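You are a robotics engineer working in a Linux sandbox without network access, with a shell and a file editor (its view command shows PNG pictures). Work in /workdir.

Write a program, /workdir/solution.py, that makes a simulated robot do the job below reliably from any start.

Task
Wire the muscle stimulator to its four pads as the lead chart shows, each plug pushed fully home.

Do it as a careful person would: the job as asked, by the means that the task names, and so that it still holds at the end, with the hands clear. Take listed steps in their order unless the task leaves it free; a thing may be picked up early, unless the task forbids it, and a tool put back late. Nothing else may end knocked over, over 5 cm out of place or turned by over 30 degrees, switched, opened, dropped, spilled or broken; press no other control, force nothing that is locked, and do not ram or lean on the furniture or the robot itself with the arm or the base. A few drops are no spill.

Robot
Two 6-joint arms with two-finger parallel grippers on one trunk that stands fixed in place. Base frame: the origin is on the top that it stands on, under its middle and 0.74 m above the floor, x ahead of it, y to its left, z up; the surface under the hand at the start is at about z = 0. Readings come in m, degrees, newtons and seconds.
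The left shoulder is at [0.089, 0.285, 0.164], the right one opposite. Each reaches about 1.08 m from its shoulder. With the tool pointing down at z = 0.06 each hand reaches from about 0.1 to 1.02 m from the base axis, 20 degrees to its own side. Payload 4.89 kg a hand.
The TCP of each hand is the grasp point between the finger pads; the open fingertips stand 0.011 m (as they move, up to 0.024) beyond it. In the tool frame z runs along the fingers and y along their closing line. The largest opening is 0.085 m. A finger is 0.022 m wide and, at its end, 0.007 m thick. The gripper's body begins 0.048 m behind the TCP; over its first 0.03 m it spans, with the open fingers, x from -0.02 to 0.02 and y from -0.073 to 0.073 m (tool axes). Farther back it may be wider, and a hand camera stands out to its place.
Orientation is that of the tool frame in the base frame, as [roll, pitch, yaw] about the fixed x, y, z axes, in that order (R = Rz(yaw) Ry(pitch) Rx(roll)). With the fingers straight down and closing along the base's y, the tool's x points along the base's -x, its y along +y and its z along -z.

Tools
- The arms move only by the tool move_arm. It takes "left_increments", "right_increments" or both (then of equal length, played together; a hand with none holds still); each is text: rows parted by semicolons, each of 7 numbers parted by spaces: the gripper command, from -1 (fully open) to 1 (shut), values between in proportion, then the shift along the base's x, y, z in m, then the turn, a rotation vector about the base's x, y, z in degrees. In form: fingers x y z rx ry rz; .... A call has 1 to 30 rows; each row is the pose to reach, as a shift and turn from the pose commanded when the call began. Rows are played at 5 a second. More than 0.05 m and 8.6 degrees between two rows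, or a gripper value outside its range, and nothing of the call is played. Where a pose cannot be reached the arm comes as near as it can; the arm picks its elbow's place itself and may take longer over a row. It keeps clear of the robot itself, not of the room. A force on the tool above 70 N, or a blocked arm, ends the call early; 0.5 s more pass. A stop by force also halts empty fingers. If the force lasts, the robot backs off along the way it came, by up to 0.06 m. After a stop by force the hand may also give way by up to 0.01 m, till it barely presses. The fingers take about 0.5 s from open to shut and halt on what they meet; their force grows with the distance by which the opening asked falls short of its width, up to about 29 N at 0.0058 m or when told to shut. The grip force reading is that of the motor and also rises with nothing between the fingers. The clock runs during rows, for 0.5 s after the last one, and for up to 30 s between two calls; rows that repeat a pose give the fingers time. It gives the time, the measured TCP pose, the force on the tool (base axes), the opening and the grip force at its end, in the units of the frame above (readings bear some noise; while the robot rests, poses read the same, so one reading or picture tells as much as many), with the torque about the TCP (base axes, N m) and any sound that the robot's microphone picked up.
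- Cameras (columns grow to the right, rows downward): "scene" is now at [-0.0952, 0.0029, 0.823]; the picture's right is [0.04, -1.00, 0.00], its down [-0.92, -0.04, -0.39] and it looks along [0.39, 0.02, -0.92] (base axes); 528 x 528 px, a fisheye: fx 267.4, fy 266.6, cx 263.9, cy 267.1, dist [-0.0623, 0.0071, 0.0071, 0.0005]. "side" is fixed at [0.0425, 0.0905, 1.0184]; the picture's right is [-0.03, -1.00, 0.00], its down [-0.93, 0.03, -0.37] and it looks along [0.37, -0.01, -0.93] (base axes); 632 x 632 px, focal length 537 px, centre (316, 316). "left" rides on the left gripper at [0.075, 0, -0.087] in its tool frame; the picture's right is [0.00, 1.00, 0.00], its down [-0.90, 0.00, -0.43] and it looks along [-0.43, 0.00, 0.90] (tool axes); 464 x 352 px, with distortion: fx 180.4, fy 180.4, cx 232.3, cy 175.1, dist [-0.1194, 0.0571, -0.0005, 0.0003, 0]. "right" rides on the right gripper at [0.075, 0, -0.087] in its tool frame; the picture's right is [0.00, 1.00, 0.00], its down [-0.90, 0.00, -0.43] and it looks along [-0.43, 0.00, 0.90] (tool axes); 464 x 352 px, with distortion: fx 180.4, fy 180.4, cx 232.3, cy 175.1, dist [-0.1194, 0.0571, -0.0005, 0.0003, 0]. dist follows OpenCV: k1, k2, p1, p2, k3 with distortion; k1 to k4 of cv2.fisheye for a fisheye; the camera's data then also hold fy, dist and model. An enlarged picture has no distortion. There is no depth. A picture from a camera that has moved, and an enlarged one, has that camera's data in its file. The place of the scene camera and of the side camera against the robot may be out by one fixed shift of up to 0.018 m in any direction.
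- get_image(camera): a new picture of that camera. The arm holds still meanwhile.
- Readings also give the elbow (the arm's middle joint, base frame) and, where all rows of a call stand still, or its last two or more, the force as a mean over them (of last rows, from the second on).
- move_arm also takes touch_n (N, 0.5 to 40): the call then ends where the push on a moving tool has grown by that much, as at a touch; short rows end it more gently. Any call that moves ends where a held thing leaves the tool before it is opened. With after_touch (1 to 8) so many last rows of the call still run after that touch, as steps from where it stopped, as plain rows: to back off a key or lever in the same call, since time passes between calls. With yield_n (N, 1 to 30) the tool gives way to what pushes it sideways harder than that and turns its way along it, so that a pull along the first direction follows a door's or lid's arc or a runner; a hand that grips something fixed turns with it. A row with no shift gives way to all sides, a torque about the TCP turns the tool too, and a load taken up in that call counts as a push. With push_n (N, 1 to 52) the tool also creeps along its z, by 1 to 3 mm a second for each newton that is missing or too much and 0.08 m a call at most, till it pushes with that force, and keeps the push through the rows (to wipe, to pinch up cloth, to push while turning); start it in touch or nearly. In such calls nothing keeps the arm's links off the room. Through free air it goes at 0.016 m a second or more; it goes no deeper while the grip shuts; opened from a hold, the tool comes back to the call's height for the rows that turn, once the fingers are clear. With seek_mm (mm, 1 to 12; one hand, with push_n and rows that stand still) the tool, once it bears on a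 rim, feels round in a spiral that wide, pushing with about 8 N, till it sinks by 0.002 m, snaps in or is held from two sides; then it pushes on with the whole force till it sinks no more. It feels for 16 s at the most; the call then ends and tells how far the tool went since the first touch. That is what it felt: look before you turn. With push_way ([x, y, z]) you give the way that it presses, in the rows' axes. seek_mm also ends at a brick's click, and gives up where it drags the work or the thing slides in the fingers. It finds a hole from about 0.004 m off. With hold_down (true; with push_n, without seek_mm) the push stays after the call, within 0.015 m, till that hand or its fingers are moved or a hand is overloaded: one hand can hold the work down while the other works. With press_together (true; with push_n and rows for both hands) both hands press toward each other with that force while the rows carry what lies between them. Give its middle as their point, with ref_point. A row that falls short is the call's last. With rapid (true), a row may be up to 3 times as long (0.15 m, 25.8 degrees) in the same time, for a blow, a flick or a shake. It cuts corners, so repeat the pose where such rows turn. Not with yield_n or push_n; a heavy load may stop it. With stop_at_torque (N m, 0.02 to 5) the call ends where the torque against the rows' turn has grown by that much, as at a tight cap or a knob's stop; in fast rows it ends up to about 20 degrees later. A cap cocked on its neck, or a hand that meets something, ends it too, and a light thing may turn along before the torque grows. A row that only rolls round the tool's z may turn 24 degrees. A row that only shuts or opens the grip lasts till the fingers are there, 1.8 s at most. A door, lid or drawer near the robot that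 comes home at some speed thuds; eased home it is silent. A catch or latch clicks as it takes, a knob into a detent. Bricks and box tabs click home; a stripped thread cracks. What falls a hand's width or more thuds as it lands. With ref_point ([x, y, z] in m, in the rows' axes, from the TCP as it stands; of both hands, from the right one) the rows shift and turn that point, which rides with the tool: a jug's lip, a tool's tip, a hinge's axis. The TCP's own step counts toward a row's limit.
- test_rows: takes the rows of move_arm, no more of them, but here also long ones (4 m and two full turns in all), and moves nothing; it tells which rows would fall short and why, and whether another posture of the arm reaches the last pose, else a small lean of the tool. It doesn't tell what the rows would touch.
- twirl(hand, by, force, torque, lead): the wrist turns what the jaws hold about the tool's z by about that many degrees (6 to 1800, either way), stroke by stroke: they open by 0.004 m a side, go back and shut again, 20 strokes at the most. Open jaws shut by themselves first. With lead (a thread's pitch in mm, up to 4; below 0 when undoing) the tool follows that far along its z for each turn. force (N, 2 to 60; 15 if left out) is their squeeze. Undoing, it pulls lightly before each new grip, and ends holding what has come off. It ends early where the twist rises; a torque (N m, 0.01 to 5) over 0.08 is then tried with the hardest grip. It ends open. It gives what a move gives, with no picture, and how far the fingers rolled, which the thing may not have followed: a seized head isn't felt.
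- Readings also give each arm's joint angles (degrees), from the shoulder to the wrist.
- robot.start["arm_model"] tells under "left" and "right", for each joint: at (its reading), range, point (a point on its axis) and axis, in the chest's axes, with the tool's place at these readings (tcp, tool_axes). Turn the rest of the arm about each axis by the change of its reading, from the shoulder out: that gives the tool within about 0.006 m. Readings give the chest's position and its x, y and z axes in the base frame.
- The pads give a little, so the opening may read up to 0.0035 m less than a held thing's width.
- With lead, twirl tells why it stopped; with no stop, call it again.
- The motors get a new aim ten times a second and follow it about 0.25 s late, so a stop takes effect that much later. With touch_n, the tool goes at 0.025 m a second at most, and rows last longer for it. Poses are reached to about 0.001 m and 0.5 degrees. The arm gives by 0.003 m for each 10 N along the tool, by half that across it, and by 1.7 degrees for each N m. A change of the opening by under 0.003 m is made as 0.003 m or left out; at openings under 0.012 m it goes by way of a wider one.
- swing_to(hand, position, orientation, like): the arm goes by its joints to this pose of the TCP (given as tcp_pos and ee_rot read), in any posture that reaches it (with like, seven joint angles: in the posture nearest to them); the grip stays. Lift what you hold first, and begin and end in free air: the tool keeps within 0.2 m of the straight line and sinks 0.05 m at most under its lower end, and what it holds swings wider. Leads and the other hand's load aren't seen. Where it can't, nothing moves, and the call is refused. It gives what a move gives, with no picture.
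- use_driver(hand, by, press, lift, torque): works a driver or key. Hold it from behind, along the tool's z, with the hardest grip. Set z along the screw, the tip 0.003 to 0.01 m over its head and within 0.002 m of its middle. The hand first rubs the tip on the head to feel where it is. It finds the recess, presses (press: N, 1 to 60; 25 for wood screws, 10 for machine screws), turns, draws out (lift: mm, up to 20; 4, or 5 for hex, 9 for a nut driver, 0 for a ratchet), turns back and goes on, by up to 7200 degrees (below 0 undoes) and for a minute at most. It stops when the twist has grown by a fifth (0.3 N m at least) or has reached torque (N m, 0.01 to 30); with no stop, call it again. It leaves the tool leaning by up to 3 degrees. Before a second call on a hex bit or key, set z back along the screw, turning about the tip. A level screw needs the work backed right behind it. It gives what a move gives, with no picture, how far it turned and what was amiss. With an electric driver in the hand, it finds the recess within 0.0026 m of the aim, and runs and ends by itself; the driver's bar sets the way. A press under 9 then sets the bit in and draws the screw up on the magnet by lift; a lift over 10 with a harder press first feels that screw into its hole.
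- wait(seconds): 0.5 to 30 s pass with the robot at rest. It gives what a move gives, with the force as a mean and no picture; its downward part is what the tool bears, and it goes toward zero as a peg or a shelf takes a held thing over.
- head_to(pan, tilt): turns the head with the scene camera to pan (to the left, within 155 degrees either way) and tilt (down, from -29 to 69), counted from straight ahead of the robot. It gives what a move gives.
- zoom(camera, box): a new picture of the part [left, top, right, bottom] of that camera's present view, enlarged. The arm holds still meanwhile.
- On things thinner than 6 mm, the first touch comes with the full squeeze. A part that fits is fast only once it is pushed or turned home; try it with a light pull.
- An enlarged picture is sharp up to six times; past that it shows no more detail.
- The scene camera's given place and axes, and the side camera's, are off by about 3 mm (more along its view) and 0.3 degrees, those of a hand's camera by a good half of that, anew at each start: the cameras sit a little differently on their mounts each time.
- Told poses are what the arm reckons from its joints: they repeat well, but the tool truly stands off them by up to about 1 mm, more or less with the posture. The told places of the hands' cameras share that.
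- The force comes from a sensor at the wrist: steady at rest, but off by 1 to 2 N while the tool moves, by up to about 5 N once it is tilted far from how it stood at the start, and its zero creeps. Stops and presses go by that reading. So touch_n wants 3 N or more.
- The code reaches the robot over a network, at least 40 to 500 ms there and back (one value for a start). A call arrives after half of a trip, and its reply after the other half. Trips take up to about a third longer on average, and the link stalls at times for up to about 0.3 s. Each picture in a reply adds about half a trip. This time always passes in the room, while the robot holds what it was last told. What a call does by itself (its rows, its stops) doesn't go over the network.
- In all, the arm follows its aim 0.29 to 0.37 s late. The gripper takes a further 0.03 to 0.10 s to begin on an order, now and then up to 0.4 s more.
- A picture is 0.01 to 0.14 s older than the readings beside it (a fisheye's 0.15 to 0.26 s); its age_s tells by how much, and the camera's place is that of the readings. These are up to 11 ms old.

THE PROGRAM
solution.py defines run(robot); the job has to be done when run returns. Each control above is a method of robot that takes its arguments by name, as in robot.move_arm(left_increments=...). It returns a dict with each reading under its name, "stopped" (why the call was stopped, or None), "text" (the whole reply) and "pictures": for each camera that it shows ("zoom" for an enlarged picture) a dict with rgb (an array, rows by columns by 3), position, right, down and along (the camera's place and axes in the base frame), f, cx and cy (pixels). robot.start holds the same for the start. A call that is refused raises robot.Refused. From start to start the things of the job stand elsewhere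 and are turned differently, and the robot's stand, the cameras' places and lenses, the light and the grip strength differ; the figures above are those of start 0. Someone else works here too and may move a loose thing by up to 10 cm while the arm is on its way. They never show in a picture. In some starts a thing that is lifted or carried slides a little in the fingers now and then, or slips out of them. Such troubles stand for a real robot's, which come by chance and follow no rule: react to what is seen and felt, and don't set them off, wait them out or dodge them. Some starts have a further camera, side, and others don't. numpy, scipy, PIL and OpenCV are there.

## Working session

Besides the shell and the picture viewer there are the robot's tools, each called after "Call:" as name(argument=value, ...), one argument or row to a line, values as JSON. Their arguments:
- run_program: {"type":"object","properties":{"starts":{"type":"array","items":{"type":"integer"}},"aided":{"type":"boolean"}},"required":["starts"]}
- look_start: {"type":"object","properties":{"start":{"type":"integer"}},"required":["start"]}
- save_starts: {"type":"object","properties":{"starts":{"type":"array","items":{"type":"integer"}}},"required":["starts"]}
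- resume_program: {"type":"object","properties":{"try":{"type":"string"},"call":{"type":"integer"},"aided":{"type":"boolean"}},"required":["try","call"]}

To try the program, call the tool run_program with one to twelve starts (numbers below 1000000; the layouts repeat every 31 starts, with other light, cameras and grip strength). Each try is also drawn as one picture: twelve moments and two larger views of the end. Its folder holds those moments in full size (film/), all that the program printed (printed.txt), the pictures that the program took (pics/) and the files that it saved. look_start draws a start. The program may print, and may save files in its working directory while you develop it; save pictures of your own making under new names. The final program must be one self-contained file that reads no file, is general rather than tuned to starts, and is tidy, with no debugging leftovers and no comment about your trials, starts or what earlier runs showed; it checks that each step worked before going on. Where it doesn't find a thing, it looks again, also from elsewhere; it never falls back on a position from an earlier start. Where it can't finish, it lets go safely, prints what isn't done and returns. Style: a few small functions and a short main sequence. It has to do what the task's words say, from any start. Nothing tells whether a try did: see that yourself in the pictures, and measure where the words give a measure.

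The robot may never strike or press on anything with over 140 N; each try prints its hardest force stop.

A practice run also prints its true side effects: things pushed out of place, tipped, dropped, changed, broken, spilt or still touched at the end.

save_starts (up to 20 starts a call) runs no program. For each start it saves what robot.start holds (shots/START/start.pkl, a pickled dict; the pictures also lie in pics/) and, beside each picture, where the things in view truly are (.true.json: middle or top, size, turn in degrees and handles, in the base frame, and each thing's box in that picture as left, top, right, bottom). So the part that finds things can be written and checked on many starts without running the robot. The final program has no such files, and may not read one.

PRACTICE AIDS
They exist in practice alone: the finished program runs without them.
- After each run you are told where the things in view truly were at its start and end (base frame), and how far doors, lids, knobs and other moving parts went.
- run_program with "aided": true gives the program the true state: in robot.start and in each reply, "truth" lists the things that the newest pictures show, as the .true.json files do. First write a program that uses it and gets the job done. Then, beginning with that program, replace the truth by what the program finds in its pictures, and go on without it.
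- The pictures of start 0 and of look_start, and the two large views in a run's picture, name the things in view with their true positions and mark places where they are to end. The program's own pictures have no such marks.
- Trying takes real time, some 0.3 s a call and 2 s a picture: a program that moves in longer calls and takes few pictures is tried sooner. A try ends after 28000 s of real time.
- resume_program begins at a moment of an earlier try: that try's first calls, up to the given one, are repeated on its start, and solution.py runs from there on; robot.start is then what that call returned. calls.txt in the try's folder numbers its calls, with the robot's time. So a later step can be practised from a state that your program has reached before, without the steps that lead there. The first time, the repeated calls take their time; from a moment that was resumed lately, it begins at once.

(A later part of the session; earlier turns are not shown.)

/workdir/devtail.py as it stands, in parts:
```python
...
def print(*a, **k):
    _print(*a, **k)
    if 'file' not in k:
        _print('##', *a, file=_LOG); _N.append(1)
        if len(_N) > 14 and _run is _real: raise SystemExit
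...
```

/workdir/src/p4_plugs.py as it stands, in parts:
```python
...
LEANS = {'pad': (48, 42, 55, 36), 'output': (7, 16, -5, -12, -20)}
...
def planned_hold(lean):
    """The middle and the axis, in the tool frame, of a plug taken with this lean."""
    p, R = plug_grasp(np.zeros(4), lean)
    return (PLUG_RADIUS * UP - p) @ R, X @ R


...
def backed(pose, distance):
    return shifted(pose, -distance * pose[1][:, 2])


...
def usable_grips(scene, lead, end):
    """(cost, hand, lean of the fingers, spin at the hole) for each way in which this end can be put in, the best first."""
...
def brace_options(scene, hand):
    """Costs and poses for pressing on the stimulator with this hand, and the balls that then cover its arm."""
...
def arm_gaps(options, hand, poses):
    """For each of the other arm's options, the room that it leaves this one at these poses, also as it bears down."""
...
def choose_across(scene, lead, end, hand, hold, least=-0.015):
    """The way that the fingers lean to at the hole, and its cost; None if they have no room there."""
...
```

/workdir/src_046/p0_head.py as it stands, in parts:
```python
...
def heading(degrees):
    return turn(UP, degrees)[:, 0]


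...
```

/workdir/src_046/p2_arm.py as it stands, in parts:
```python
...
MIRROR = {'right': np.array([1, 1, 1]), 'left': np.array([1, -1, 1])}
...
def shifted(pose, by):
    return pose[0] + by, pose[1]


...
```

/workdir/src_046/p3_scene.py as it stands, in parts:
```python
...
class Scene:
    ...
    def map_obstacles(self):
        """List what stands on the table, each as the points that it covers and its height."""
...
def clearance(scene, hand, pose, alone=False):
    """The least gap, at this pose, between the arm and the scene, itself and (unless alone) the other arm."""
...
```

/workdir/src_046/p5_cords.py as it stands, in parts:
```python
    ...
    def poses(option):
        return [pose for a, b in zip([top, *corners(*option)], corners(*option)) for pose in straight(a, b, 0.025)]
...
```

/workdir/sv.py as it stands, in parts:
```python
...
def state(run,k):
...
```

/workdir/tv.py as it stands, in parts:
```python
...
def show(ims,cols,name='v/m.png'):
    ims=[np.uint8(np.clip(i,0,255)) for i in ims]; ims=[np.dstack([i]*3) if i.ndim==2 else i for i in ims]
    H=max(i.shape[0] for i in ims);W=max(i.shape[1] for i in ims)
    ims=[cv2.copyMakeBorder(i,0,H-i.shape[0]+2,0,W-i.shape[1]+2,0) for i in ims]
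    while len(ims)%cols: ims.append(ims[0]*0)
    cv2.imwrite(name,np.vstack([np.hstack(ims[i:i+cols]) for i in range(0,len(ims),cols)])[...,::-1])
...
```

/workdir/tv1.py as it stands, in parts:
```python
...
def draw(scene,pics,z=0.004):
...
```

```bash
cd /workdir && ls; ls runs 2>/dev/null | tail -20; cat wk.sh seg.sh sv.py; cat build.sh; cat devtail.py src/devtail.py 2>/dev/null
```

```text
__pycache__
a.txt
b.txt
br.py
build.sh
cal.py
cal2.py
cb.py
cb2.py
devlib.py
devtail.py
dp.py
e2.py
e3.py
e4.py
e5.py
e6.py
ed.py
fitc.py
fz.py
held.py
hp.py
hw.py
hw2.py
hw_028_start1.pkl
hw_030_start3.pkl
ko.py
ko2.py
ko3.py
ko4.py
ko5.py
lay.pkl
lg.sh
meas.py
mm.py
mont.py
pics
pl.py
plan.py
pm.py
pm2.py
pre.py
q.py
reach.py
rect.py
runs
seat.py
seat2.py
seg.py
seg.sh
shots
sl.py
solution.py
sq.py
src
src_021
src_022
src_023
src_028
src_030
src_033
src_034
src_035
src_042
src_045
src_046
st.py
st1.py
st2.py
st3.py
st4.py
st5.py
start0
sv.py
sw.py
sw2.py
t1.py
t10.py
t11.py
t12.py
t13.py
t14.py
t15.py
t16.py
t2.py
t3.py
t4.py
t5.py
t6.py
t7.py
t8.py
t9.py
tab.py
tb.py
tm.py
tv.py
tv1.py
v
vz.py
wk.sh
zz.py
042_start13
042_start15
042_start16
042_start18
042_start45
042_start51
043_start13
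044_start13
045_start13
045_start36
045_start37
045_start44
045_start50
045_start82
046_start113
046_start32
046_start35
046_start40
046_start41
046_start76
#!/bin/bash
for r in "$@"; do echo == $r; grep -E "^##|'work'" runs/$r/log.txt | sed -E "s/array//g; s/np.float64//g; s/ +/ /g; s/'//g" | awk '/work/{n++; printf "%d", n} {print}' | cut -c1-130; done
#!/bin/bash
# seg.sh run k [k2] : log of the k-th work item
a=$(grep -n "'work'" runs/$1/log.txt | sed -n "$2p" | cut -d: -f1); k2=${3:-$2}; b=$(grep -n "'work'" runs/$1/log.txt | sed -n "$((k2+1))p" | cut -d: -f1)
sed -n "$a,$((${b:-99999}-1))p" runs/$1/log.txt | grep -v -E "look_over|^    \('(pad|output)', np|'gap'.*\(0.0\)" | sed -E "s/<take_step//; s/<run//g; s/array//g; s/np.float64//g; s/the commanded pose.*//; s/\['hardest[^]]*\]//; s/ +/ /g" | cut -c1-${W:-200}
# sv.py run item... : top views of the surveys before these work items
from tv1 import *
import re
def state(run,k):
    L=open(f'runs/{run}/log.txt').read().split('\n'); W=[i for i,l in enumerate(L) if "'work'" in l]+[len(L)-1]; i=W[k-1]
    Zs=[(j,int(re.search(r' z(\d+)',L[j]).group(1))) for j in range(i) if 'look<look_over<survey' in L[j]][-3:]
    if "'state'" in L[i-1] or i==len(L)-1 and any("'state'" in l for l in L):
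        return scene_of(run,Zs[0][1],eval(L[i-1].strip())[1] if "'state'" in L[i-1] else {c:['pad','output'] for c in HUES})
    seated={}; end=None; fl=0
    for l in L[Zs[0][0]:i]:
        if "('flat'" in l:
            y=eval(re.search(r'array\((\[.*\])\)',l).group(1)); end=y
        m=re.search(r"'seat', '(\w+)', ([-\d.]+)",l)
        if m and float(m.group(2))>0.4: seated.setdefault(m.group(1),[]).append(end)
    sc,pics=scene_of(run,Zs[0][1])
    seated={c:['pad' if abs(y[1]-sc.poses['pad'][1])<0.05 else 'output' for y in v] for c,v in seated.items()}
    return scene_of(run,Zs[0][1],seated)
if __name__=='__main__':
    ims=[]; run=sys.argv[1]
    for a in sys.argv[2:]:
        if ':' in a: run,a=a.split(':')
        sc,pics=state(run,int(a)); im=draw(sc,pics)[20:,70:680].copy(); cv2.putText(im,f'{run} {a}',(3,14),0,0.5,(255,255,0),1); ims.append(im)
    show(ims,2 if len(ims)<7 else 3)
#!/bin/bash
# build.sh [final | trialfile]
cd /workdir
if [ "$1" = final ]; then cat src/p[0-8]*.py | grep -v DEBUG | cat -s > /dev/null; python strip.py; else cat src/p[0-8]*.py $1 devtail.py > solution.py; fi
python -m py_compile solution.py


# ---- dev wrapper
import pickle, time, sys
np.set_printoptions(precision=4, suppress=True, linewidth=220)
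_LOG = open('log.txt', 'w', buffering=1)
class _D(list):
    def append(self, x):
        print('   ', x, file=_LOG)
        if type(x) is tuple and type(x[0]) is str and x[0] == 'work':
            _W.append((x[1], x[3]))
            if len(_W) > 36 or len(_W) > 5 and len(set(_W[-6:])) == 1: raise SystemExit
_W = []
DEBUG = _D()
class _Spy:
    def __init__(s, r): s.r, s.start, s.Refused, s.n, s.calls, s.last, s.t0 = r, r.start, r.Refused, 0, 0, r.start, time.time()
    def __getattr__(s, name):
        def call(**kw):
            out = getattr(s.r, name)(**kw); s.calls += 1
            f = sys._getframe(1); who = []
            while f and len(who) < 4:
                if f.f_code.co_name not in ('play', 'follow', 'go', '<listcomp>', 'call', '<lambda>'): who.append(f.f_code.co_name)
                f = f.f_back
            who = '<'.join(who[:3])
            if name == 'move_arm':
                s.last = out; h = 'left' if 'left_increments' in kw else 'right'
                print(s.calls, f"t{out['t']:.0f}", who, h[0], np.array(out[h+'_tcp_pos']), np.round(out[h+'_ee_rot']).astype(int).tolist(), 'F', out[h+'_wrist_force'], 'w', out[h+'_width'], out[h+'_finger_force'], ('oF '+str(out[OTHER[h]+'_wrist_force'])) if np.abs(out[OTHER[h]+'_wrist_force']).max()>4 else '', [l for l in out['text'].split('\n') if 'sound' in l or 'click' in l or 'thud' in l or 'hear' in l or 'hardest' in l] or '', (out['stopped'] or '')[:90].replace('stopped in ','').replace('the force on the tool changed by as much as was asked','TOUCH'), file=_LOG)
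            elif name == 'zoom':
                pic = out['pictures']['zoom']; s.n += 1
                pickle.dump({'pic': pic, 'who': who, 'cam': kw['camera'], 'truth': out.get('truth'), 'read': {k: v for k, v in s.last.items() if k not in ('pictures', 'truth', 'arm_model')}}, open(f'z{s.n:03d}.pkl', 'wb'))
                print(s.calls, f'z{s.n:03d}', who, kw['camera'], f'real {time.time()-s.t0:.0f}', file=_LOG)
            return out
        return call
_run = globals().get('trial') or run
_print = print
def print(*a, **k):
    _print(*a, **k)
    if 'file' not in k:
        _print('##', *a, file=_LOG); _N.append(1)
        if len(_N) > 14 and _run is _real: raise SystemExit
_N, _real = [], run
def run(robot):
    for h in MIRROR:
        if h not in robot.start['pictures']: robot.start['pictures'][h] = robot.get_image(camera=h)['pictures'][h]
    with suppress(SystemExit): _run(_Spy(robot))
```

```bash
cd /workdir && ./wk.sh 046_start76 046_start113; W=220 ./seg.sh 046_start76 23 24
```

```text
== 046_start76
1 (work, red, [pad, output], slide_back, ([0.334, 0.442, 0. , 3. ]), ((0.02),))
2 (work, red, [pad, output], move_lead, ([ 0.1515, 0.1435, 0. , 40. ]), )
3 (work, green, [pad, output], move_lead, ([ 0.228 , 0.5395, 0. , 140. ]), )
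4 (work, yellow, [pad, output], move_lead, ([ 0.1875, 0.6655, 0. , 150. ]), )
5 (work, red, [pad, output], move_lead, ([ 0.4125, 0.052 , 0. , 90. ]), )
6 (work, red, [pad, output], plug_in, ([ 0.1845, -0.047 , 0. , 180. ]), (pad, right, 42))
7 (work, red, [output], move_lead, ([ 0.231, -0.044, 0. , 70. ]), )
8 (work, red, [output], move_lead, ([ 0.153, -0.05 , 0. , 290. ]), )
9 (work, red, [output], plug_in, ([ 0.1965, 0.01 , 0. , 240. ]), (output, left, 7))
10 (work, green, [pad, output], move_lead, ([0.648 , 0.0565, 0. , 0. ]), )
11 (work, green, [pad, output], move_lead, ([ 0.1605, 0.2335, 0. , 150. ]), )
12 (work, green, [pad, output], plug_in, ([ 0.2325, -0.0545, 0. , 210. ]), (pad, right, 48))
## green lead: something lies in the way of the fingers
13 (work, green, [pad, output], plug_in, ([ 0.234 , -0.0545, 0. , 210. ]), (pad, right, 48))
## green lead: something lies in the way of the fingers
14 (work, blue, [pad, output], move_lead, ([ 0.5175, 0.004 , 0. , 90. ]), )
15 (work, blue, [pad, output], plug_in, ([ 0.1545, -0.0665, 0. , 260. ]), (pad, right, 48))
16 (work, blue, [output], plug_in, ([ 0.0945, -0.0695, 0. , 260. ]), (output, left, -12))
17 (work, yellow, [pad, output], move_lead, ([ 0.5415, -0.056 , 0. , 90. ]), )
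18 (work, yellow, [pad, output], plug_in, ([ 0.12, -0.11, 0. , 270. ]), (pad, right, 36))
19 (work, yellow, [output], move_lead, ([ 0.147 , -0.0245, 0. , 290. ]), )
20 (work, yellow, [output], plug_in, ([ 0.159, -0.05 , 0. , 230. ]), (output, left, -12))
21 (work, green, [pad, output], plug_in, ([ 0.3285, 0.013 , 0. , 160. ]), (pad, left, 42))
22 (work, green, [output], move_lead, ([ 0.2595, -0.0515, 0. , 300. ]), )
23 (work, green, [output], plug_in, ([ 0.2085, 0.0085, 0. , 260. ]), (output, left, -12))
## green lead: there is no room to hold the stimulator
## green lead: there is no room to move it
24## no lead can be worked on
## green lead: there is no room to move it
25## no lead can be worked on
## green lead: there is no room to move it
26## no lead can be worked on
## green lead: there is no room to move it
27## no lead can be worked on
## green lead: there is no room to move it
28## no lead can be worked on
## green lead: there is no room to move it
29## no lead can be worked on
== 046_start113
1 (work, red, [pad, output], slide_back, ([0.286, 0.444, 0. , 9. ]), ((0.045),))
2 (work, red, [pad, output], move_lead, ([ 0.114 , 0.1375, 0. , 160. ]), )
## red lead: the right arm did not get there: stopped in row 17 (right hand): the force on the tool passed its limit at 70 N (the 
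3 (work, red, [pad, output], move_lead, ([ 0.144, 0.136, 0. , 20. ]), )
4 (work, red, [pad, output], plug_in, ([ 0.1215, 0.022 , 0. , 170. ]), (pad, left, 48))
5 (work, red, [output], move_lead, ([ 0.2805, 0.0685, 0. , 210. ]), )
6 (work, red, [output], plug_in, ([ 0.444, -0.044, 0. , 240. ]), (output, left, -12))
7 (work, green, [pad, output], move_lead, ([ 0.51 , 0.6325, 0. , 20. ]), )
8 (work, green, [pad, output], plug_in, ([ 0.204, 0.073, 0. , 180. ]), (pad, left, 36))
9 (work, green, [output], plug_in, ([ 0.1575, 0.0025, 0. , 220. ]), (output, left, 7))
10 (work, blue, [pad, output], move_lead, ([ 0.384, 0.022, 0. , 160. ]), )
11 (work, blue, [pad, output], plug_in, ([ 0.2565, -0.038 , 0. , 180. ]), (pad, right, 48))
12 (work, blue, [output], move_lead, ([ 0.234, 0.016, 0. , 230. ]), )
13 (work, blue, [output], plug_in, ([ 0.5295, -0.0335, 0. , 330. ]), (output, right, -20))
## blue lead: the right arm did not get there: stopped in row 3 (right hand): the arm was blocked (forearm on something outside); 
14 (work, blue, [output], plug_in, ([ 0.5295, -0.0335, 0. , 330. ]), (output, right, -20))
## blue lead: the right arm did not get there: None
15 (work, blue, [output], move_lead, ([ 0.495 , -0.0155, 0. , 150. ]), )
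16 (work, blue, [output], plug_in, ([ 0.45 , -0.059, 0. , 330. ]), (output, right, -20))
## blue lead: there is no room to put its plug in
17 (work, yellow, [pad, output], move_lead, ([ 0.3015, 0.6955, 0. , 40. ]), )
18 (work, yellow, [pad, output], move_lead, ([ 0.552 , 0.0085, 0. , 110. ]), )
19 (work, yellow, [pad, output], plug_in, ([ 0.2025, -0.068 , 0. , 210. ]), (pad, right, 42))
20 (work, yellow, [output], move_lead, ([ 0.2205, -0.029 , 0. , 260. ]), )
21 (work, yellow, [output], plug_in, ([ 0.528, -0.074, 0. , 340. ]), (output, right, -5))
22 (work, blue, [output], plug_in, ([ 0.459, -0.08 , 0. , 310. ]), (output, right, -20))
## blue lead: there is no room to put its plug in
23 (work, blue, [output], move_lead, ([ 0.4185, -0.0425, 0. , 130. ]), )
24 (work, blue, [output], plug_in, ([ 0.3735, -0.062 , 0. , 340. ]), (output, right, -20))
 ('work', 'green', ['output'], 'plug_in', ([ 0.2085, 0.0085, 0. , 260. ]), ('output', 'left', -12))
583 t1333 travel<pick_plug<plug_in l [ 0.248 -0.003 0.2987] [177, 7, -130] F [0.1, 0.3, 0.4] w 0.0263 0.0 
584 t1336 travel<pick_plug<plug_in l [ 0.2065 -0.0029 0.1137] [-180, 12, -100] F [-0.2, 0.5, 0.7] w 0.0263 0.0 
585 z157 look<sight<pick_plug left real 1778
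586 t1338 come_down<pick_plug<plug_in l [0.2083 0.01 0.0477] [180, 12, -100] F [0.0, -0.5, 0.3] w 0.0263 0.1 
587 t1339 come_down<pick_plug<plug_in l [0.2088 0.012 0.0255] [-180, 12, -100] F [-0.4, -0.3, 1.8] w 0.0263 0.0 
588 z158 look<pick_plug<plug_in left real 1781
 ('plug', 0.98, ([-0.4497, -0.9186, 1.0752, 0.1408, -2.8053, 0.0806]))
 ('hold', ([0.0108, 0. , 0.0165]), ([ 0.9787, 0. , -0.2053]))
589 t1341 grip<take<pick_plug l [0.2087 0.0119 0.026 ] [-180, 12, -100] F [-0.6, 0.3, 2.1] w 0.012 30.5 
590 t1342 pick_plug<plug_in l [0.2087 0.0121 0.1058] [-180, 12, -100] F [0.0, 0.1, 0.5] w 0.012 31.2 
591 z159 look<check_hold<pick_plug left real 1785
 ('plug', 0.64, ([-0.4407, 1.7173, -0.0661, -0.029 , -0.1781, 0.0614]))
 ('aside', -1.71, -1.81, -0.4)
592 t1347 travel<carry<plug_in l [0.2979 0.3747 0.1943] [180, 12, -9] F [0.0, 0.2, 0.1] w 0.012 30.7 
593 z160 look<carry<plug_in left real 1794
 ('flat', (0.98), ([ 0.3513, 0.4356, 0.0029, -9.1936, -0.3057, -0.0729]))
594 t1348 take_aim<plug_in l [0.2766 0.3786 0.1256] [-180, 12, -9] F [-0.5, 0.5, 0.1] w 0.012 31.0 
595 z161 look<take_aim<plug_in left real 1798
 ('flat', (0.96), ([ 0.3516, 0.4356, 0.0029, -9.1921, -0.3539, -0.3226]))
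596 z162 look<check_hold<plug_in left real 1799
 ('plug', 0.6, ([ 1.2675, -1.2218, -0.1603, -0.0607, -0.0468, 0.0196]))
 ('aside', -0.59, -0.84, 1.3)
 ('duck', (0.012), 0.0)
597 t1352 approach<plug_in l [0.239 0.3867 0.0575] [180, 12, -9] F [-1.1, 0.5, -0.2] w 0.012 31.1 
598 t1353 find_hole<plug_in l [0.2486 0.3846 0.0573] [180, 12, -9] F [-0.8, 0.7, 0.2] w 0.012 30.5 
599 t1354 find_hole<plug_in l [0.2504 0.3842 0.0566] [180, 12, -9] F [-1.3, 0.8, -1.7] w 0.0115 30.9 row 6 (left hand): TOUCH; the c
 ('peck', (0, 0), -0.5, (([ 0.0116, -0.0008, 0.0163]), ([ 0.9787, 0. , -0.2053])))
600 t1355 find_hole<plug_in l [0.2463 0.3856 0.0578] [-180, 12, -9] F [-0.7, 0.3, 0.3] w 0.0115 31.0 
601 t1356 find_hole<plug_in l [0.2484 0.3854 0.0567] [-180, 12, -9] F [-0.6, 0.2, 0.3] w 0.0115 31.0 
602 t1359 find_hole<plug_in l [0.2549 0.384 0.0553] [180, 12, -9] F [2.3, 0.3, -2.4] w 0.0115 30.9 row 10 (left hand): TOUCH; the 
 ('peck', (0, 1.6), 4.1, (([ 0.0116, -0.0008, 0.0163]), ([ 0.9787, 0. , -0.2053])))
## green lead: there is no room to hold the stimulator
603 t1360 grip<release<let_go l [0.2541 0.3839 0.056 ] [180, 12, -9] F [-0.3, 0.2, 0.5] w 0.0263 0.0 
604 t1362 let_go<withdraw l [0.2644 0.3819 0.1747] [180, 12, -9] F [-0.5, 0.1, 0.3] w 0.0263 0.0 
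605 t1366 rise<retire<withdraw l [0.264 0.3825 0.26 ] [180, 12, -9] F [-0.2, 0.3, -0.7] w 0.0263 0.0 
606 t1371 travel<retire<withdraw l [0.1792 0.201 0.5094] [174, 1, -141] F [-0.1, 0.6, 0.2] w 0.0263 0.2 
607 t1375 travel<retire<withdraw l [-0.0396 0.2138 0.6724] [-180, 0, 100] F [-0.4, -0.4, 0.1] w 0.0263 0.1 
611 z166 look<check_seats<survey scene real 1850
 ('flat', (0.99), ([ 0.3484, 0.4353, 0.0018, -8.7884, -0.2528, -0.3954]))
 ('seat', 'green', 0.31, -2.2, 0.31)
## green lead: there is no room to move it
## no lead can be worked on
## green lead: there is no room to move it
## no lead can be worked on
## green lead: there is no room to move it
## no lead can be worked on
## green lead: there is no room to move it
## no lead can be worked on
## green lead: there is no room to move it
## no lead can be worked on
## green lead: there is no room to move it
## no lead can be worked on
```

```bash
cd /workdir && cat src/p1_vision.py
```

```text
# ---------------------------------------------------------------- pictures

def project(pic, points):
    """Pixels of base-frame points; the slight distortion of a hand camera is left out."""
    p = np.asarray(points) - pic['position']
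    ray = np.stack([p @ pic['right'], p @ pic['down']], -1) / np.maximum(p @ pic['along'], 1e-4)[..., None]
    if pic.get('model') == 'fisheye':
        r = np.linalg.norm(ray, axis=-1, keepdims=True) + 1e-9
        ray *= np.arctan(r) * np.polyval([*pic['dist'][::-1], 1], np.arctan(r) ** 2) / r
    return ray * pic['f'] + [pic['cx'], pic['cy']]


def sample(image, pixels):
    return cv2.remap(np.float32(image), np.float32(pixels), None, cv2.INTER_LINEAR, borderMode=cv2.BORDER_REPLICATE)


def log_colours(pic):
    """The picture in logarithms, with its exposure and colour cast taken out."""
    rgb = np.float32(pic['rgb'])
    white = np.median(rgb[rgb.sum(-1) >= np.median(rgb.sum(-1))], 0)
    return np.log((rgb / (white + 1) + 0.08) / 1.08)


def top_view(pics, points):
    """The colours that the pictures show at a grid of points; neutral where none shows them."""
    total, weights = 0, 1e-6
    for pic in pics:
        pixels = project(pic, points)
        margin = np.minimum(pixels, np.array(pic['rgb'].shape[1::-1]) - 1 - pixels).min(-1, keepdims=True)
        weight = np.clip(margin / 25, 0, 1) * (pic['f'] / 500) ** 4
        total, weights = total + weight * sample(log_colours(pic), pixels), weights + weight
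    return np.float32(total / weights)


def tint(log, colour):
    """About 1 where the picture has this lead's colour, 0 where it is grey or of another colour."""
    red, green, blue = np.moveaxis(log, -1, 0)
    chroma = (red - green + 1.155j * (blue - (red + green) / 2)) * np.exp(-1j * np.radians(HUES[colour]))
    return np.float32(np.maximum(chroma.real - 2.5 * np.maximum(abs(chroma.imag) - 0.15 * chroma.real, 0), 0)
                      / CHROMA[colour])


def disc(diameter, step):
    return cv2.getStructuringElement(cv2.MORPH_ELLIPSE, (int(diameter / step) | 1,) * 2)


def contrast(log, step):
    """Local contrast, limited so that print under glare counts as much as any."""
    grey = cv2.GaussianBlur(log[..., 0], (0, 0), 0.001 / step)
    return np.tanh((grey - cv2.GaussianBlur(grey, (0, 0), 0.004 / step)) / 0.04)


def balanced(*zones):
    """A template from (zone, weight) pairs: the weighted sum of the image's means over the zones."""
    return sum(weight * zone / zone.sum() for zone, weight in zones)


def plug_template(u, v):
    half = BODY / 2
    return balanced((inside(u, v, (-half, half, -0.005, 0.005)), 0.8),
                    (inside(u, v, (-half - 0.016, -half, -0.002, 0.002)), 0.2),
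                    (inside(u, abs(v), (-half, half, 0.007, 0.011)), -0.5),
                    (inside(u, abs(v), (-half - 0.01, -half - 0.001, 0.0045, 0.008)), -0.25),
                    (inside(u, v, (half + 0.001, half + 0.009, -0.006, 0.006)), -0.5))


def cord_template(u, v):
    return balanced((inside(u, v, (-0.01, 0.01, -0.0014, 0.0014)), 1),
                    (inside(u, abs(v), (-0.012, 0.012, 0.004, 0.009)), -2.5))


def board_template(u, v):
    r = np.hypot(abs(u) - PADS[0, 0], abs(v) - PADS[0, 1]) - DISC_RADIUS
    return balanced(((r > 0) & (r < 0.006), 0.5), ((r < 0) & (r > -0.006), -0.5))


def case_template(u, v):
    def rim(box, near, far):
        grow = np.array([-1, 1, -1, 1])
        return inside(u, v, box + far * grow) & ~inside(u, v, box + near * grow)
    return sum(balanced((rim(box, -0.004, 0), weight), (rim(box, 0, 0.004), -weight))
               for box, weight in ((CASE, 0.15), (LABEL, -0.2), (DISPLAY, 0.15)))


def match(image, step, template, reach, yaws, slant=(0, 0)):
    """For each pixel, the best score of the template over these turns, and that turn.

    A round thing looks wider from the side; slant is how far the line of sight runs for each metre that it falls.
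    """
    offsets, scores = grid([-round(reach / step) * step] * 2, [round(reach / step) * step] * 2, step), []
    for yaw in yaws:
        along, across = turn(UP, yaw)[:2, :2].T
        kernel = template(offsets @ along, offsets @ across / np.hypot(1, across @ slant))
        scores.append(cv2.filter2D(np.float32(image), -1, np.float32(kernel), borderType=cv2.BORDER_CONSTANT))
    return np.max(scores, 0), np.asarray(yaws)[np.argmax(scores, 0)]


def peaks(score, yaw, xy, least, apart):
    """Poses (x, y, 0, yaw) at the score's peaks, the best first."""
    score, found = score.copy(), []
    while score.max() > least:
        best = np.unravel_index(score.argmax(), score.shape)
        found.append(np.array([*xy[best], 0, yaw[best]]))
        score[np.linalg.norm(xy - xy[best], axis=-1) < apart] = 0
    return found


def find_flat(pics, end, low, high, yaws, least):
    """Pose of the thing that takes this end of the leads, within a rectangle, or None."""
    template, z = (board_template, BOARD_TOP) if end == 'pad' else (case_template, CASE_TOP)
    step = 0.002
    xy = grid(np.subtract(low, 0.1), np.add(high, 0.1), step)
    score, yaw = match(contrast(top_view(pics, at_height(xy, z)), step), step, template, 0.11, yaws)
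    DEBUG.append((end, round(score.max(), 2)))
    return next(iter(peaks(score, yaw, xy, least, 9)), None)


def lead_mask(log, colour, step):
    """Soft mask of a colour, cut at half of its local strength so that shade and blur do not matter."""
    strength = cv2.morphologyEx(tint(log, colour), cv2.MORPH_CLOSE, disc(0.003, step))
    nearby = cv2.dilate(strength, disc(0.009, step))
    mask = np.clip((strength / np.maximum(nearby, 0.45) - 0.35) / 0.3, 0, 1) * (nearby > 0.38)
    bulky = cv2.morphologyEx(np.uint8(strength > 0.25), cv2.MORPH_OPEN, disc(0.032, step))
    return mask * (1 - cv2.dilate(bulky, disc(0.012, step)))


def find_plugs(mask, xy, step, yaws, slant=(0, 0), least=0.6):
    """Poses of the plugs that lie in a mask: the middle of the body, and the way the pin points."""
    thick = cv2.morphologyEx(mask, cv2.MORPH_OPEN, disc(0.007 * np.hypot(1, np.hypot(*slant)), step))
    score, yaw = match((mask + thick) / 2, step, plug_template, 0.033, yaws, slant)
    return peaks(score * (score == cv2.dilate(score, disc(0.02, step))), yaw, xy, least, 0.01)


def find_cord(mask, xy, step, yaws, apart):
    """Poses along a cord, wherever it runs with none of its own colour close by."""
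    score, yaw = match(mask, step, cord_template, 0.016, yaws)
    return peaks(score, yaw, xy, 0.4, apart)


# ---------------------------------------------------------------- reading

def read_letters(patches):
    """The letters A to D, one in each of four grey patches."""
    models = [np.float32([list(row) for row in rows.split()]) for rows in GLYPHS.values()]
    likeness = np.zeros((4, 4))
    for row, patch in zip(likeness, patches):
        parts, _ = ndimage.label(patch < np.mean(np.percentile(patch, [8, 92])))
        sizes = np.bincount(parts.ravel(), minlength=2)[1:]
        if sizes.max():
            letter = parts == sizes.argmax() + 1
            letter = cv2.resize(np.float32(letter[ndimage.find_objects(np.uint8(letter))[0]]), (5, 7),
                                interpolation=cv2.INTER_AREA)
            row[:] = [1 - abs(letter - model).mean() for model in models]
    rows, order = linear_sum_assignment(-likeness)
    DEBUG.append(likeness.round(2))
    if np.sort(likeness[rows, order])[1] < 0.7:
        raise Trouble('the letters are not legible')
    return [list(GLYPHS)[k] for k in order]


def find_bars(pic):
    """The chart's coloured bars from the top down, each as (colour, left end, right end) in pixels."""
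    log, choices = log_colours(pic), []
    for colour in HUES:
        parts, _ = ndimage.label(tint(log, colour) > 0.4)
        choices.append([])
        for part in np.flatnonzero(np.bincount(parts.ravel())[1:] > 100) + 1:
            pixels = np.argwhere(parts == part)[:, ::-1]
            middle = pixels.mean(0)
            _, spread, (way, _) = np.linalg.svd(pixels - middle, full_matrices=False)
            if spread[1] < 0.12 * spread[0] and abs(way[0]) > 0.6:
                along = (pixels - middle) @ way * np.sign(way[0])
                choices[-1].append((colour, *(middle + way * np.sign(way[0]) * t for t in (along.min(), along.max()))))
    for bars in product(*choices):
        left, right = np.array([bar[1:] for bar in bars]).swapaxes(0, 1)
        length = np.linalg.norm(right - left, axis=1).mean()
        if np.ptp(right - left, axis=0).max() < 0.25 * length and np.ptp(left, axis=0).max() < 0.8 * length:
            return sorted(bars, key=lambda bar: bar[2][1])
    raise Trouble('the lead chart is not in view')


def chart_sheet(bars):
    """The map from (share of a bar's length, line) on the chart to pixels."""
    ends = [(side, row) for row in range(4) for side in (0, 1)]
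    return cv2.findHomography(np.float32(ends), np.float32([end for bar in bars for end in bar[1:]]))[0]


def read_chart(pic):
    """(colour, pad letter) for the outputs 1 to 4."""
    bars = find_bars(pic)
    sheet = chart_sheet(bars)
    spots = np.stack(np.meshgrid(np.linspace(1.03, 1.21, 36), np.linspace(-0.5, 0.5, 48)), -1)
    grey = log_colours(pic).max(-1)
    letters = read_letters([sample(grey, cv2.perspectiveTransform(spots + [0, row], sheet)) for row in range(4)])
    return [(bar[0], letter) for bar, letter in zip(bars, letters)]


def read_pads(pic, board):
    """The letter beside each of the board's pads."""
    spots = -grid((-0.02, -0.013), (0.02, 0.013), 0.0005)
    return read_letters([top_view([pic], placed(board, at_height(spots + [u, 2.03 * v], BOARD_TOP))).max(-1)
                         for u, v, _ in PADS])


# ---------------------------------------------------------------- fitting outlines

def fit_edges(pic, image, outline, guess, spread, reaches, least):
    """Adjust the parameters of an outline till it lies on the image's edges; also gives the share that does.

    outline(p) gives points on the edges, and for each a step toward the side where the image is higher.
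    """
    p, image = np.array(guess, float), cv2.GaussianBlur(np.float32(image), (0, 0), 0.8)
    for reach in reaches:
        points, uphill = outline(p)
        pixels = project(pic, points)
        along = project(pic, points + 1e-4 * uphill[:, 1]) - pixels
        normal = unit(along[:, ::-1] * [1, -1])
        normal *= np.sign(((project(pic, points + 1e-4 * uphill[:, 0]) - pixels) * normal).sum(1))[:, None]
        offsets = np.arange(-reach - 1, reach + 1.1, 0.25)
        profile = sample(image, pixels[:, None] + offsets[:, None] * normal[:, None])
        slope, offsets = (profile[:, 8:] - profile[:, :-8]) / 2, offsets[4:-4]
        steep = slope.max(1, keepdims=True)
        weight = np.maximum(slope - 0.6 * steep, 0) * (abs(offsets - offsets[slope.argmax(1), None]) < 3) + 1e-12
        edge = (weight * offsets).sum(1) / weight.sum(1)
        shown = ((pixels > 3) & (pixels < np.array(image.shape[::-1]) - 4)).all(1)
        used = shown & (steep[:, 0] > least) & (abs(edge) < reach - 0.5)

        def misses(q):
            return (((project(pic, outline(q)[0]) - pixels) * normal).sum(1) - edge)[used] / max(reach / 6, 0.5)

        def costs(q):
            miss = misses(q)
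            return np.r_[np.sign(miss) * np.sqrt(np.log1p(miss ** 2)), (q - guess) / spread]
        p = least_squares(costs, p, x_scale=spread, xtol=1e-4, ftol=1e-4).x
    return p, (abs(misses(p)) < 2).sum() / max(shown.sum(), 40)


def ring(middle, radius, count):
    """A level circle's points, with the outward and the running direction at each."""
    out = np.array([heading(a) for a in np.linspace(0, 360, count, endpoint=False)])
    return middle + radius * out, np.stack([out, np.cross(UP, out)], 1)


def frame_edges(box, z, sign):
    """A level rectangle's points, with the outward (or inward) and the running direction at each."""
    corners = np.array([[box[0], box[2], z], [box[1], box[2], z], [box[1], box[3], z], [box[0], box[3], z]])
    sides = [(np.linspace(a, b, 24)[2:-2], unit(b - a)) for a, b in zip(corners, np.roll(corners, -1, 0))]
    return (np.vstack([points for points, _ in sides]),
            np.vstack([np.tile([sign * np.cross(way, UP), way], (20, 1, 1)) for _, way in sides]))


def joined(parts):
    return tuple(np.concatenate(part) for part in zip(*parts))


def flat_edges(end, eye):
    """The sharp edges of the board or the stimulator seen from a point, all in its own frame."""
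    if end == 'output':
        return joined([frame_edges(LABEL, CASE_TOP, 1), frame_edges(DISPLAY, CASE_TOP, -1)])
    points, steps = joined([ring([*pad[:2], DISC_TOP], DISC_RADIUS, 40) for pad in PADS])
    points[((eye - points) * steps[:, 0]).sum(1) > 0, 2] = BOARD_TOP
    return joined([(points, steps)] + [ring(pad, HOLE_RADIUS, 16) for pad in PADS])


def fit_flat(pic, end, pose):
    """Exact pose (x, y, z, yaw, roll, pitch) of the board or the stimulator in a picture."""
    points, steps = flat_edges(end, (pic['position'] - pose[:3]) @ turn(UP, pose[3]))
    fitted, share = fit_edges(pic, np.exp(log_colours(pic)[..., 0]), lambda p: (placed(p, points), steps @ tilted(p).T),
                              np.r_[pose[:4], 0, 0], np.array([0.01, 0.01, 0.003, 5, 0.3, 0.3]), (12, 6, 3, 3), 0.01)
    DEBUG.append(('flat', round(share, 2), fitted))
    if share < 0.3:
        raise Trouble(f'the {THINGS[end]} is not where it should be')
    return fitted


def plug_axes(axis, toward):
    """Columns: the way of the pin, the side, and the way across that lies nearest to the given one."""
    side = unit(np.cross(toward, axis))
    return np.c_[axis, side, np.cross(axis, side)]


def plug_edges(eye, middle, axis, swell):
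    """The outline of a plug seen from a point: the sides of its body and its sleeve, and the body's rims."""
    _, side, facing = plug_axes(axis, eye - middle).T
    profile = np.vstack([np.linspace((BODY / 2 - 0.001, PLUG_RADIUS), (0.002 - BODY / 2, PLUG_RADIUS), 16),
                         np.linspace((-BODY / 2, SLEEVE_RADII[0]), (-BODY / 2 - SLEEVE, SLEEVE_RADII[1]), 12)[5:-1]])
    along, radius, parts = profile[:, :1], profile[:, 1:], []
    grazing = radius / ((eye - middle) @ facing)
    for hand in (side, -side):
        out = grazing * facing + np.sqrt(1 - grazing ** 2) * hand
        parts.append((middle + along * axis + (radius + swell) * out, [[-normal, axis] for normal in out]))
        for way, fillet, angles in ((axis, 0, range(26, 66, 3)), (-axis, FILLET, range(52, 74, 2))):
            half = -facing if (eye - middle) @ way > BODY / 2 else facing
            cos, sin = np.cos(np.radians(angles))[:, None], np.sin(np.radians(angles))[:, None]
            core = middle + (BODY / 2 - fillet) * way + (PLUG_RADIUS - fillet) * (cos * half + sin * hand)
            normal = unit(np.cross(cos * hand - sin * half, eye - core))
            normal *= np.sign(normal @ way)[:, None]
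            parts.append((core + (fillet + swell) * normal, np.stack([-normal, cos * hand - sin * half], 1)))
    return joined(parts)


def chroma(pic, colour):
    """How much of this colour the picture has, in a measure that blur leaves edges in place in."""
    red, green, blue = np.moveaxis(np.exp(log_colours(pic)), -1, 0)
    amount = ((red - green + 1.155j * (blue - (red + green) / 2)) * np.exp(-1j * np.radians(HUES[colour]))).real
    return amount / np.percentile(amount, 98)


def fit_plug(pic, colour, middle, axis, spread):
    """Exact middle and axis of a plug; spread is how far it may be off: along, aside, in depth, pitch and heading."""
    axes = plug_axes(axis, pic['position'] - middle)

    def pose(p):
        return middle + axes @ p[:3], turn(axes[:, 1:] @ p[3:5], 1) @ axis
    fitted, share = fit_edges(pic, chroma(pic, colour), lambda p: plug_edges(pic['position'], *pose(p), p[5]),
                              np.zeros(6), np.r_[spread, 0.0001], (24, 10, 4, 3), 0.02)
    DEBUG.append(('plug', round(float(share), 2), fitted * [1e3, 1e3, 1e3, 1, 1, 1e3]))
    if share < 0.35:
        raise Trouble(f'the {colour} plug is not where it should be')
    return pose(fitted)


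def seat_gap(pic, colour, hole, way):
    """How far the plug in a hole stands out from home, or None if no plug of this colour is seen there."""
    _, side, facing = plug_axes(way, pic['position'] - hole).T
    step, flank = 0.00025, 0.0046
    out = np.arange(-0.03, 0.07, step)
    lines = hole - out[:, None] * way + np.array([[-flank], [flank]])[..., None] * side
    log = sample(log_colours(pic), project(pic, lines))
    hidden = np.clip(np.max([tint(log, other) for other in HUES if other != colour], 0) / 0.3 - 0.5, 0, 1)
    seen = 1.02 - ndimage.maximum_filter1d(hidden, 9)
    flanks, seen = (np.clip(tint(log, colour) / 0.6, 0, 1) * seen).sum(0), seen.sum(0)
    slant = abs((pic['position'] - hole) @ way / ((pic['position'] - hole) @ facing))
    half, gaps = BODY / 2 + slant * np.sqrt(PLUG_RADIUS ** 2 - flank ** 2), np.arange(-0.003, PIN, step)
    beyond = abs(out - BODY / 2 - gaps[:, None]) - half
    zones = (beyond < 0, 0.5), (abs(beyond + 0.002) < 0.002, 0.5), (abs(beyond - 0.002) < 0.002, -1)
    scores = sum(weight * (zone @ flanks) / (zone @ seen) for zone, weight in zones)
    DEBUG.append(('seat', colour, round(float(scores.max()), 2), round(float(gaps[scores.argmax()] * 1e3), 1), round(float(scores[gaps < 0.0012].max()), 2)))
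    best = np.argmax(scores + 0.13 * (gaps < HOME - 0.0007))
    return gaps[best] if scores.max() > 0.33 + 14 * max(gaps[best], 0) else None


def cord_beside(pic, middle, axis, colours, sides, ahead):
    """Whether a cord of one of these colours runs beside a lying lead, between these distances and up to so far ahead."""
    step = 0.0003
    u, v = np.moveaxis(grid((-0.02, -sides[1]), (ahead, sides[1]), step), -1, 0)
    view = top_view([pic], middle + u[..., None] * unit(axis * [1, 1, 0]) + v[..., None] * unit(np.cross(UP, axis)))
    return ((np.max([tint(view, colour) for colour in colours], 0) > 0.4) & (abs(v) >= sides[0])).sum() * step ** 2 > 1.2e-5


def finger_middle(pic, pose, opening, reach):
    """Where along the tool's y, within this reach of the TCP, the picture shows the middle between the two pads."""
    step = 0.00005
    half = round((opening / 2 + 0.009 + reach) / step)
    y, z = np.meshgrid(np.arange(-half, half + 1) * step, np.linspace(-0.008, 0.018, 27))
    faces = sample(log_colours(pic).mean(-1), project(pic, pose[0] + np.dstack([0 * y + PAD_HALF, y, z]) @ pose[1].T))
    edges = np.sqrt(abs(ndimage.gaussian_filter1d(faces.mean(0), 3, order=1)))
    edges -= ndimage.gaussian_filter1d(edges, 20)
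    shifts = np.arange(-round(reach / step), round(reach / step) + 1)
    pad = np.arange(round((opening / 2 - 0.0003) / step), round((opening / 2 + 0.0085) / step))
    middles = half + shifts[:, None]
    return shifts[(edges[middles + pad] * edges[middles - pad]).sum(1).argmax()] * step


DEBUG = []
```

```bash
cd /workdir && cat zz.py tv.py tv1.py st.py | head -150; python zz.py 046_start76 2 1.2 161 166 && ls runs/046_start76 | grep -v pkl
```

```text
import sys,pickle,cv2,numpy as np
run=sys.argv[1]; cols=int(sys.argv[2]); sc=float(sys.argv[3]); ims=[]
for n in sys.argv[4:]:
    r=run
    if ':' in n: r,n=n.split(':')
    im=pickle.load(open(f'runs/{r}/z{int(n):03d}.pkl','rb'))['pic']['rgb']; im=cv2.resize(im,None,fx=sc,fy=sc,interpolation=cv2.INTER_AREA); cv2.putText(im,n,(3,14),0,0.5,(255,0,255),1); ims.append(im)
H=max(i.shape[0] for i in ims);W=max(i.shape[1] for i in ims)
ims=[cv2.copyMakeBorder(i,0,H-i.shape[0]+2,0,W-i.shape[1]+2,0) for i in ims]
while len(ims)%cols: ims.append(ims[0]*0)
cv2.imwrite('v/m.png',np.vstack([np.hstack(ims[i:i+cols]) for i in range(0,len(ims),cols)])[...,::-1])
import pickle,time,glob
exec(''.join(open(f).read() for f in sorted(glob.glob('src/p[0-8]*.py'))))
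np.set_printoptions(precision=1,suppress=True,linewidth=200)
def P(run,n): return pickle.load(open(f'runs/{run}/{n}.pkl','rb'))
def survey_data(i):
    D=[P(f'012_start{i}',f's{k}') for k in (0,1,2,3)]; T={}
    for d in D:
        for t in d['truth']: T[(t['name'],tuple(t['centre']))]=t
    return [d['pic'] for d in D[1:]],list(T.values())
def show(ims,cols,name='v/m.png'):
    ims=[np.uint8(np.clip(i,0,255)) for i in ims]; ims=[np.dstack([i]*3) if i.ndim==2 else i for i in ims]
    H=max(i.shape[0] for i in ims);W=max(i.shape[1] for i in ims)
    ims=[cv2.copyMakeBorder(i,0,H-i.shape[0]+2,0,W-i.shape[1]+2,0) for i in ims]
    while len(ims)%cols: ims.append(ims[0]*0)
    cv2.imwrite(name,np.vstack([np.hstack(ims[i:i+cols]) for i in range(0,len(ims),cols)])[...,::-1])
def vis(V): return np.exp(V)*150-12
def Z(run,n): return P(run,f'z{n:03d}')
def scene_of(run,n,seated={}):
    from tv1 import FakeHead,mkleads
    leads=mkleads()
    for l in leads: l.seated=set(seated.get(l.colour,())); l.snapped=set(l.seated)
    chart=[z for z in (Z(run,k) for k in range(1,6)) if z['who'].startswith('look<look_at_chart')][-1]['pic']
    import re
    m=re.search(r"'shift', array\(\[(.*?)\]",open(f'runs/{run}/log.txt').read()); sh=np.array(eval('['+m.group(1)+']')) if m else 0
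    pics=[dict(p,position=p['position']+sh) for p in (Z(run,n+k)['pic'] for k in range(3))]; chart=dict(chart,position=chart['position']+sh)
    return survey(FakeHead(pics,chart),fake_arms(),leads),pics
def gaps(scene,hand,pose):
    q=inverse(hand,pose)
    if q is None: return None
    (_, links, base), tool = forward(hand, q), hand_balls(pose); balls = np.vstack([tool, links])
    g=[scene.wall - 0.005 - (balls[:, 1] + balls[:, 3]).max(), np.subtract(*np.vstack([tool[~FINGER_BALLS], links])[:, 2:].T).min() + 0.01]
    for tree, top in scene.obstacles: g.append((np.hypot(tree.query(balls[:, :2])[0], np.maximum(balls[:, 2] - top, 0)) - balls[:, 3]).min())
    for ours, theirs, kept in ((balls[:len(tool) + 6], base, 0.036), (tool, links[-9:], 0.03),(tool, links[8:14], 0.03), (balls, scene.arms[OTHER[hand]].balls, 0.028),(balls,POST_BALLS,0)):
        g.append((cdist(ours[:, :3], theirs[:, :3]) - ours[:, 3:] - theirs[:, 3]).min() - kept)
    return np.round(q).astype(int).tolist(),np.round(np.array(g)*1e3).astype(int).tolist()
def tcp(z,h='right'): return np.array(z['read'][h+'_tcp_pos']),Rotation.from_euler('xyz',z['read'][h+'_ee_rot'],degrees=True).as_matrix()

class FakeArm(Arm):
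    def __init__(s,hand): s.hand=hand; s.heard=''; s.taken_at=s.anchor=None; s.bracing=False; s.width=0.012; s.opening=GAPE; s.force=np.zeros(3); s.rows=0; s.set(forward(hand,PARK)[0])
    def set(s,pose): s.pose=s.told=pose; s.q=inverse(s.hand,pose); s.balls=arm_balls(s.hand,s.q)
    def play(s,poses,**o):
        s.rows+=len(poses); s.set(poses[-1]); s.force=np.array([0,0,o.get('push_n',0.)]); return True
def fake_arms(): return {h:FakeArm(h) for h in MIRROR}
check_seats=lambda *a: None
from tv import *
import tv
import sys
def draw(scene,pics,z=0.004):
    step=0.002; xy=grid((0,-0.5),(0.66,1.0),step); im=np.ascontiguousarray(np.uint8(np.clip(vis(top_view(pics,at_height(xy,z)))*1.1,0,255))[::-1,::-1])
    def px(p): return (int(round((1.0-p[1])/step)),int(round((0.66-p[0])/step)))
    for p in scene.clutter: cv2.circle(im,px(p),0,(255,0,255),-1)
    cv2.line(im,px((0,scene.wall)),px((0.66,scene.wall)),(255,0,255),1)
    for c in HUES:
        for p in scene.cords[c]: cv2.line(im,px(p[:3]-0.004*heading(p[3])),px(p[:3]+0.004*heading(p[3])),(0,0,0),1)
        for p in scene.plugs[c]: cv2.circle(im,px(p),5,(255,255,255),1); cv2.line(im,px(p),px(p[:3]+0.035*heading(p[3])),(0,255,255),1)
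    for pose,box in ((scene.poses['pad'],BOARD),(scene.poses['output'],CASE)):
        cv2.polylines(im,[np.int32([px(placed(pose,[u,v,0])) for u,v in ((box[0],box[2]),(box[1],box[2]),(box[1],box[3]),(box[0],box[3]))])],True,(255,128,0),1)
    return im
class FakeHead(Head):
    def __init__(s,pics,chart=None): s.pics=list(pics); s.chart=chart; s.first=None
    def look_over(s,*a): return s.pics.pop(0)
    def behind_chart(s,xy): return np.zeros(xy.shape[:-1],bool) if s.chart is None else Head.behind_chart(s,xy)
def mkleads(): return [Lead('red',0,'C',2),Lead('blue',1,'B',1),Lead('yellow',2,'D',3),Lead('green',3,'A',0)]
def chartpic(pics):
    for p in pics:
        try: find_bars(p); return p
        except Trouble: pass
if __name__=='__main__':
    ims=[]
    for i in map(int,sys.argv[1:]):
        pics,T=survey_data(i); t0=time.time(); sc=survey(FakeHead(pics,chartpic(pics)),fake_arms(),mkleads()); ims.append(draw(sc,pics)); print(i,round(time.time()-t0,1),round(sc.wall,3),[len(sc.cords[c]) for c in HUES],[len(sc.plugs[c]) for c in HUES])
    show(ims,2)
# offline helpers: layouts -> scenes
from tv1 import *
import pickle, copy
LAY=pickle.load(open('lay.pkl','rb'))
def layout(i,slide=True,seated={}):
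    d=copy.deepcopy(LAY[i]); leads=mkleads()
    sc=Scene(d['eye'],fake_arms(),leads,d['poses'],None,d['wall'],d['clutter'],d['marks'],d['cords'],d['plugs']); sc.first=copy.copy(sc); sc.first.poses=copy.deepcopy(sc.poses); sc.map_obstacles()
    if slide and (ch:=plan_slide(sc)): sc.poses['output']=slid(sc.poses['output'],((ch[1][0]+ch[1][1]@[PAD_HALF,0,FINGERTIP]-sc.poses['output'][:3])@turn(UP,sc.poses['output'][3]))[1],ch[2])
    seat(sc,seated); return sc
def seat(sc,seated):
    for l in sc.leads: l.seated=set(seated.get(l.colour,())); l.snapped=set(l.seated)
    sc.map_obstacles()
calls.txt
film
film.png
log.txt
pics
printed.txt
solution.py
```

View /workdir/v/m.png

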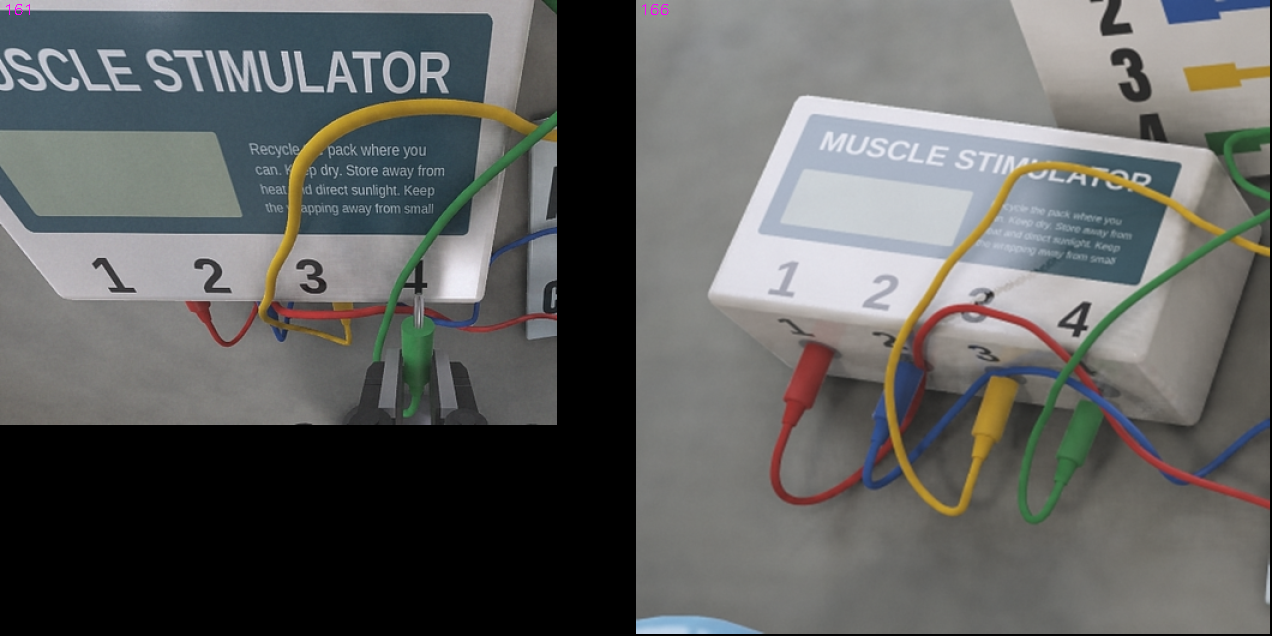

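```bash
cd /workdir && cat > q.py <<'EOF'
from sv import *
np.set_printoptions(precision=3,suppress=True,linewidth=200)
sc,pics=state('046_start76',23)
lead=sc.leads[3]
print(sc.poses, sc.wall)
t=time.time(); print(usable_grips(sc,lead,'output'), time.time()-t)
for hand in MIRROR:
  for lean in LEANS['output']:
    for least in (-0.001,-0.007,-0.014):
        c=choose_across(sc,lead,'output',hand,planned_hold(lean),least)
        if c: print(hand,lean,least,c); break
sc.poses['output']=np.array([0.3516, 0.4356, 0.0029, -9.1921, -0.3539, -0.3226]); sc.map_obstacles()
at=(np.array([0.2549,0.384,0.0553]),Rotation.from_euler('xyz',[180,12,-9],degrees=True).as_matrix())
sc.arms['left'].set(at)
B=brace_options(sc,'right'); way=heading(-9.2)
g=arm_gaps(B,'left',[at,shifted(at,0.01*way)])
print(len(B))
for k in np.argsort(-g)[:10]:
    print(round(g[k],4), B[k][1][0], B[k][1][1][:,2], round(clearance(sc,'right',backed(B[k][1],0.06)),4))
show([draw(sc,pics)],1)
EOF
python q.py
```

```text
{'pad': array([0.274, 0.198, 0.   , 3.   ]), 'output': array([ 0.348,  0.438,  0.   , -9.   ])} 0.8785000000000012
[(np.float64(0.00835021617219616), 'right', -12, np.float64(166.34439925949687)), (np.float64(0.009316771315028043), 'right', -20, np.float64(172.1092179113621)), (np.float64(0.009637624556615501), 'left', -12, np.float64(-170.8607219964287)), (np.float64(0.01041064841788085), 'right', -5, np.float64(167.1631148374447)), (np.float64(0.01305560827516697), 'left', -20, np.float64(-168.91840602433516))] 2.408074140548706
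right 7 -0.007 (array([ 0.12 ,  0.757, -0.643]), np.float64(0.018313447779256573))
right -5 -0.001 (array([ 0.101,  0.635, -0.766]), np.float64(0.00841064841788085))
right -12 -0.001 (array([ 0.111,  0.698, -0.707]), np.float64(0.005350216172196161))
right -20 -0.001 (array([ 0.,  0., -1.]), np.float64(0.005316771315028043))
left -12 -0.001 (array([-0.014, -0.086, -0.996]), np.float64(0.006637624556615502))
left -20 -0.001 (array([-0.04 , -0.256, -0.966]), np.float64(0.00905560827516697))
20
-0.0297 [0.359 0.329 0.106] [ 0.161  0.913 -0.375] -0.0188
-0.0297 [0.359 0.329 0.106] [ 0.161  0.913 -0.375] -0.0188
-0.0368 [0.359 0.331 0.111] [ 0.142  0.807 -0.574] 0.019
-0.0368 [0.359 0.331 0.111] [ 0.142  0.807 -0.574] 0.019
-0.0631 [0.353 0.334 0.111] [ 0.41   0.709 -0.574] 0.0215
-0.1012 [0.356 0.339 0.117] [ 0.287  0.497 -0.819] 0.0093
-0.1051 [0.359 0.329 0.106] [ 0.161  0.913 -0.375] -0.0188
-0.1142 [0.359 0.331 0.111] [ 0.142  0.807 -0.574] 0.019
-0.1155 [0.353 0.334 0.111] [ 0.41   0.709 -0.574] -0.0386
-0.1184 [0.353 0.334 0.111] [ 0.41   0.709 -0.574] 0.0148
```

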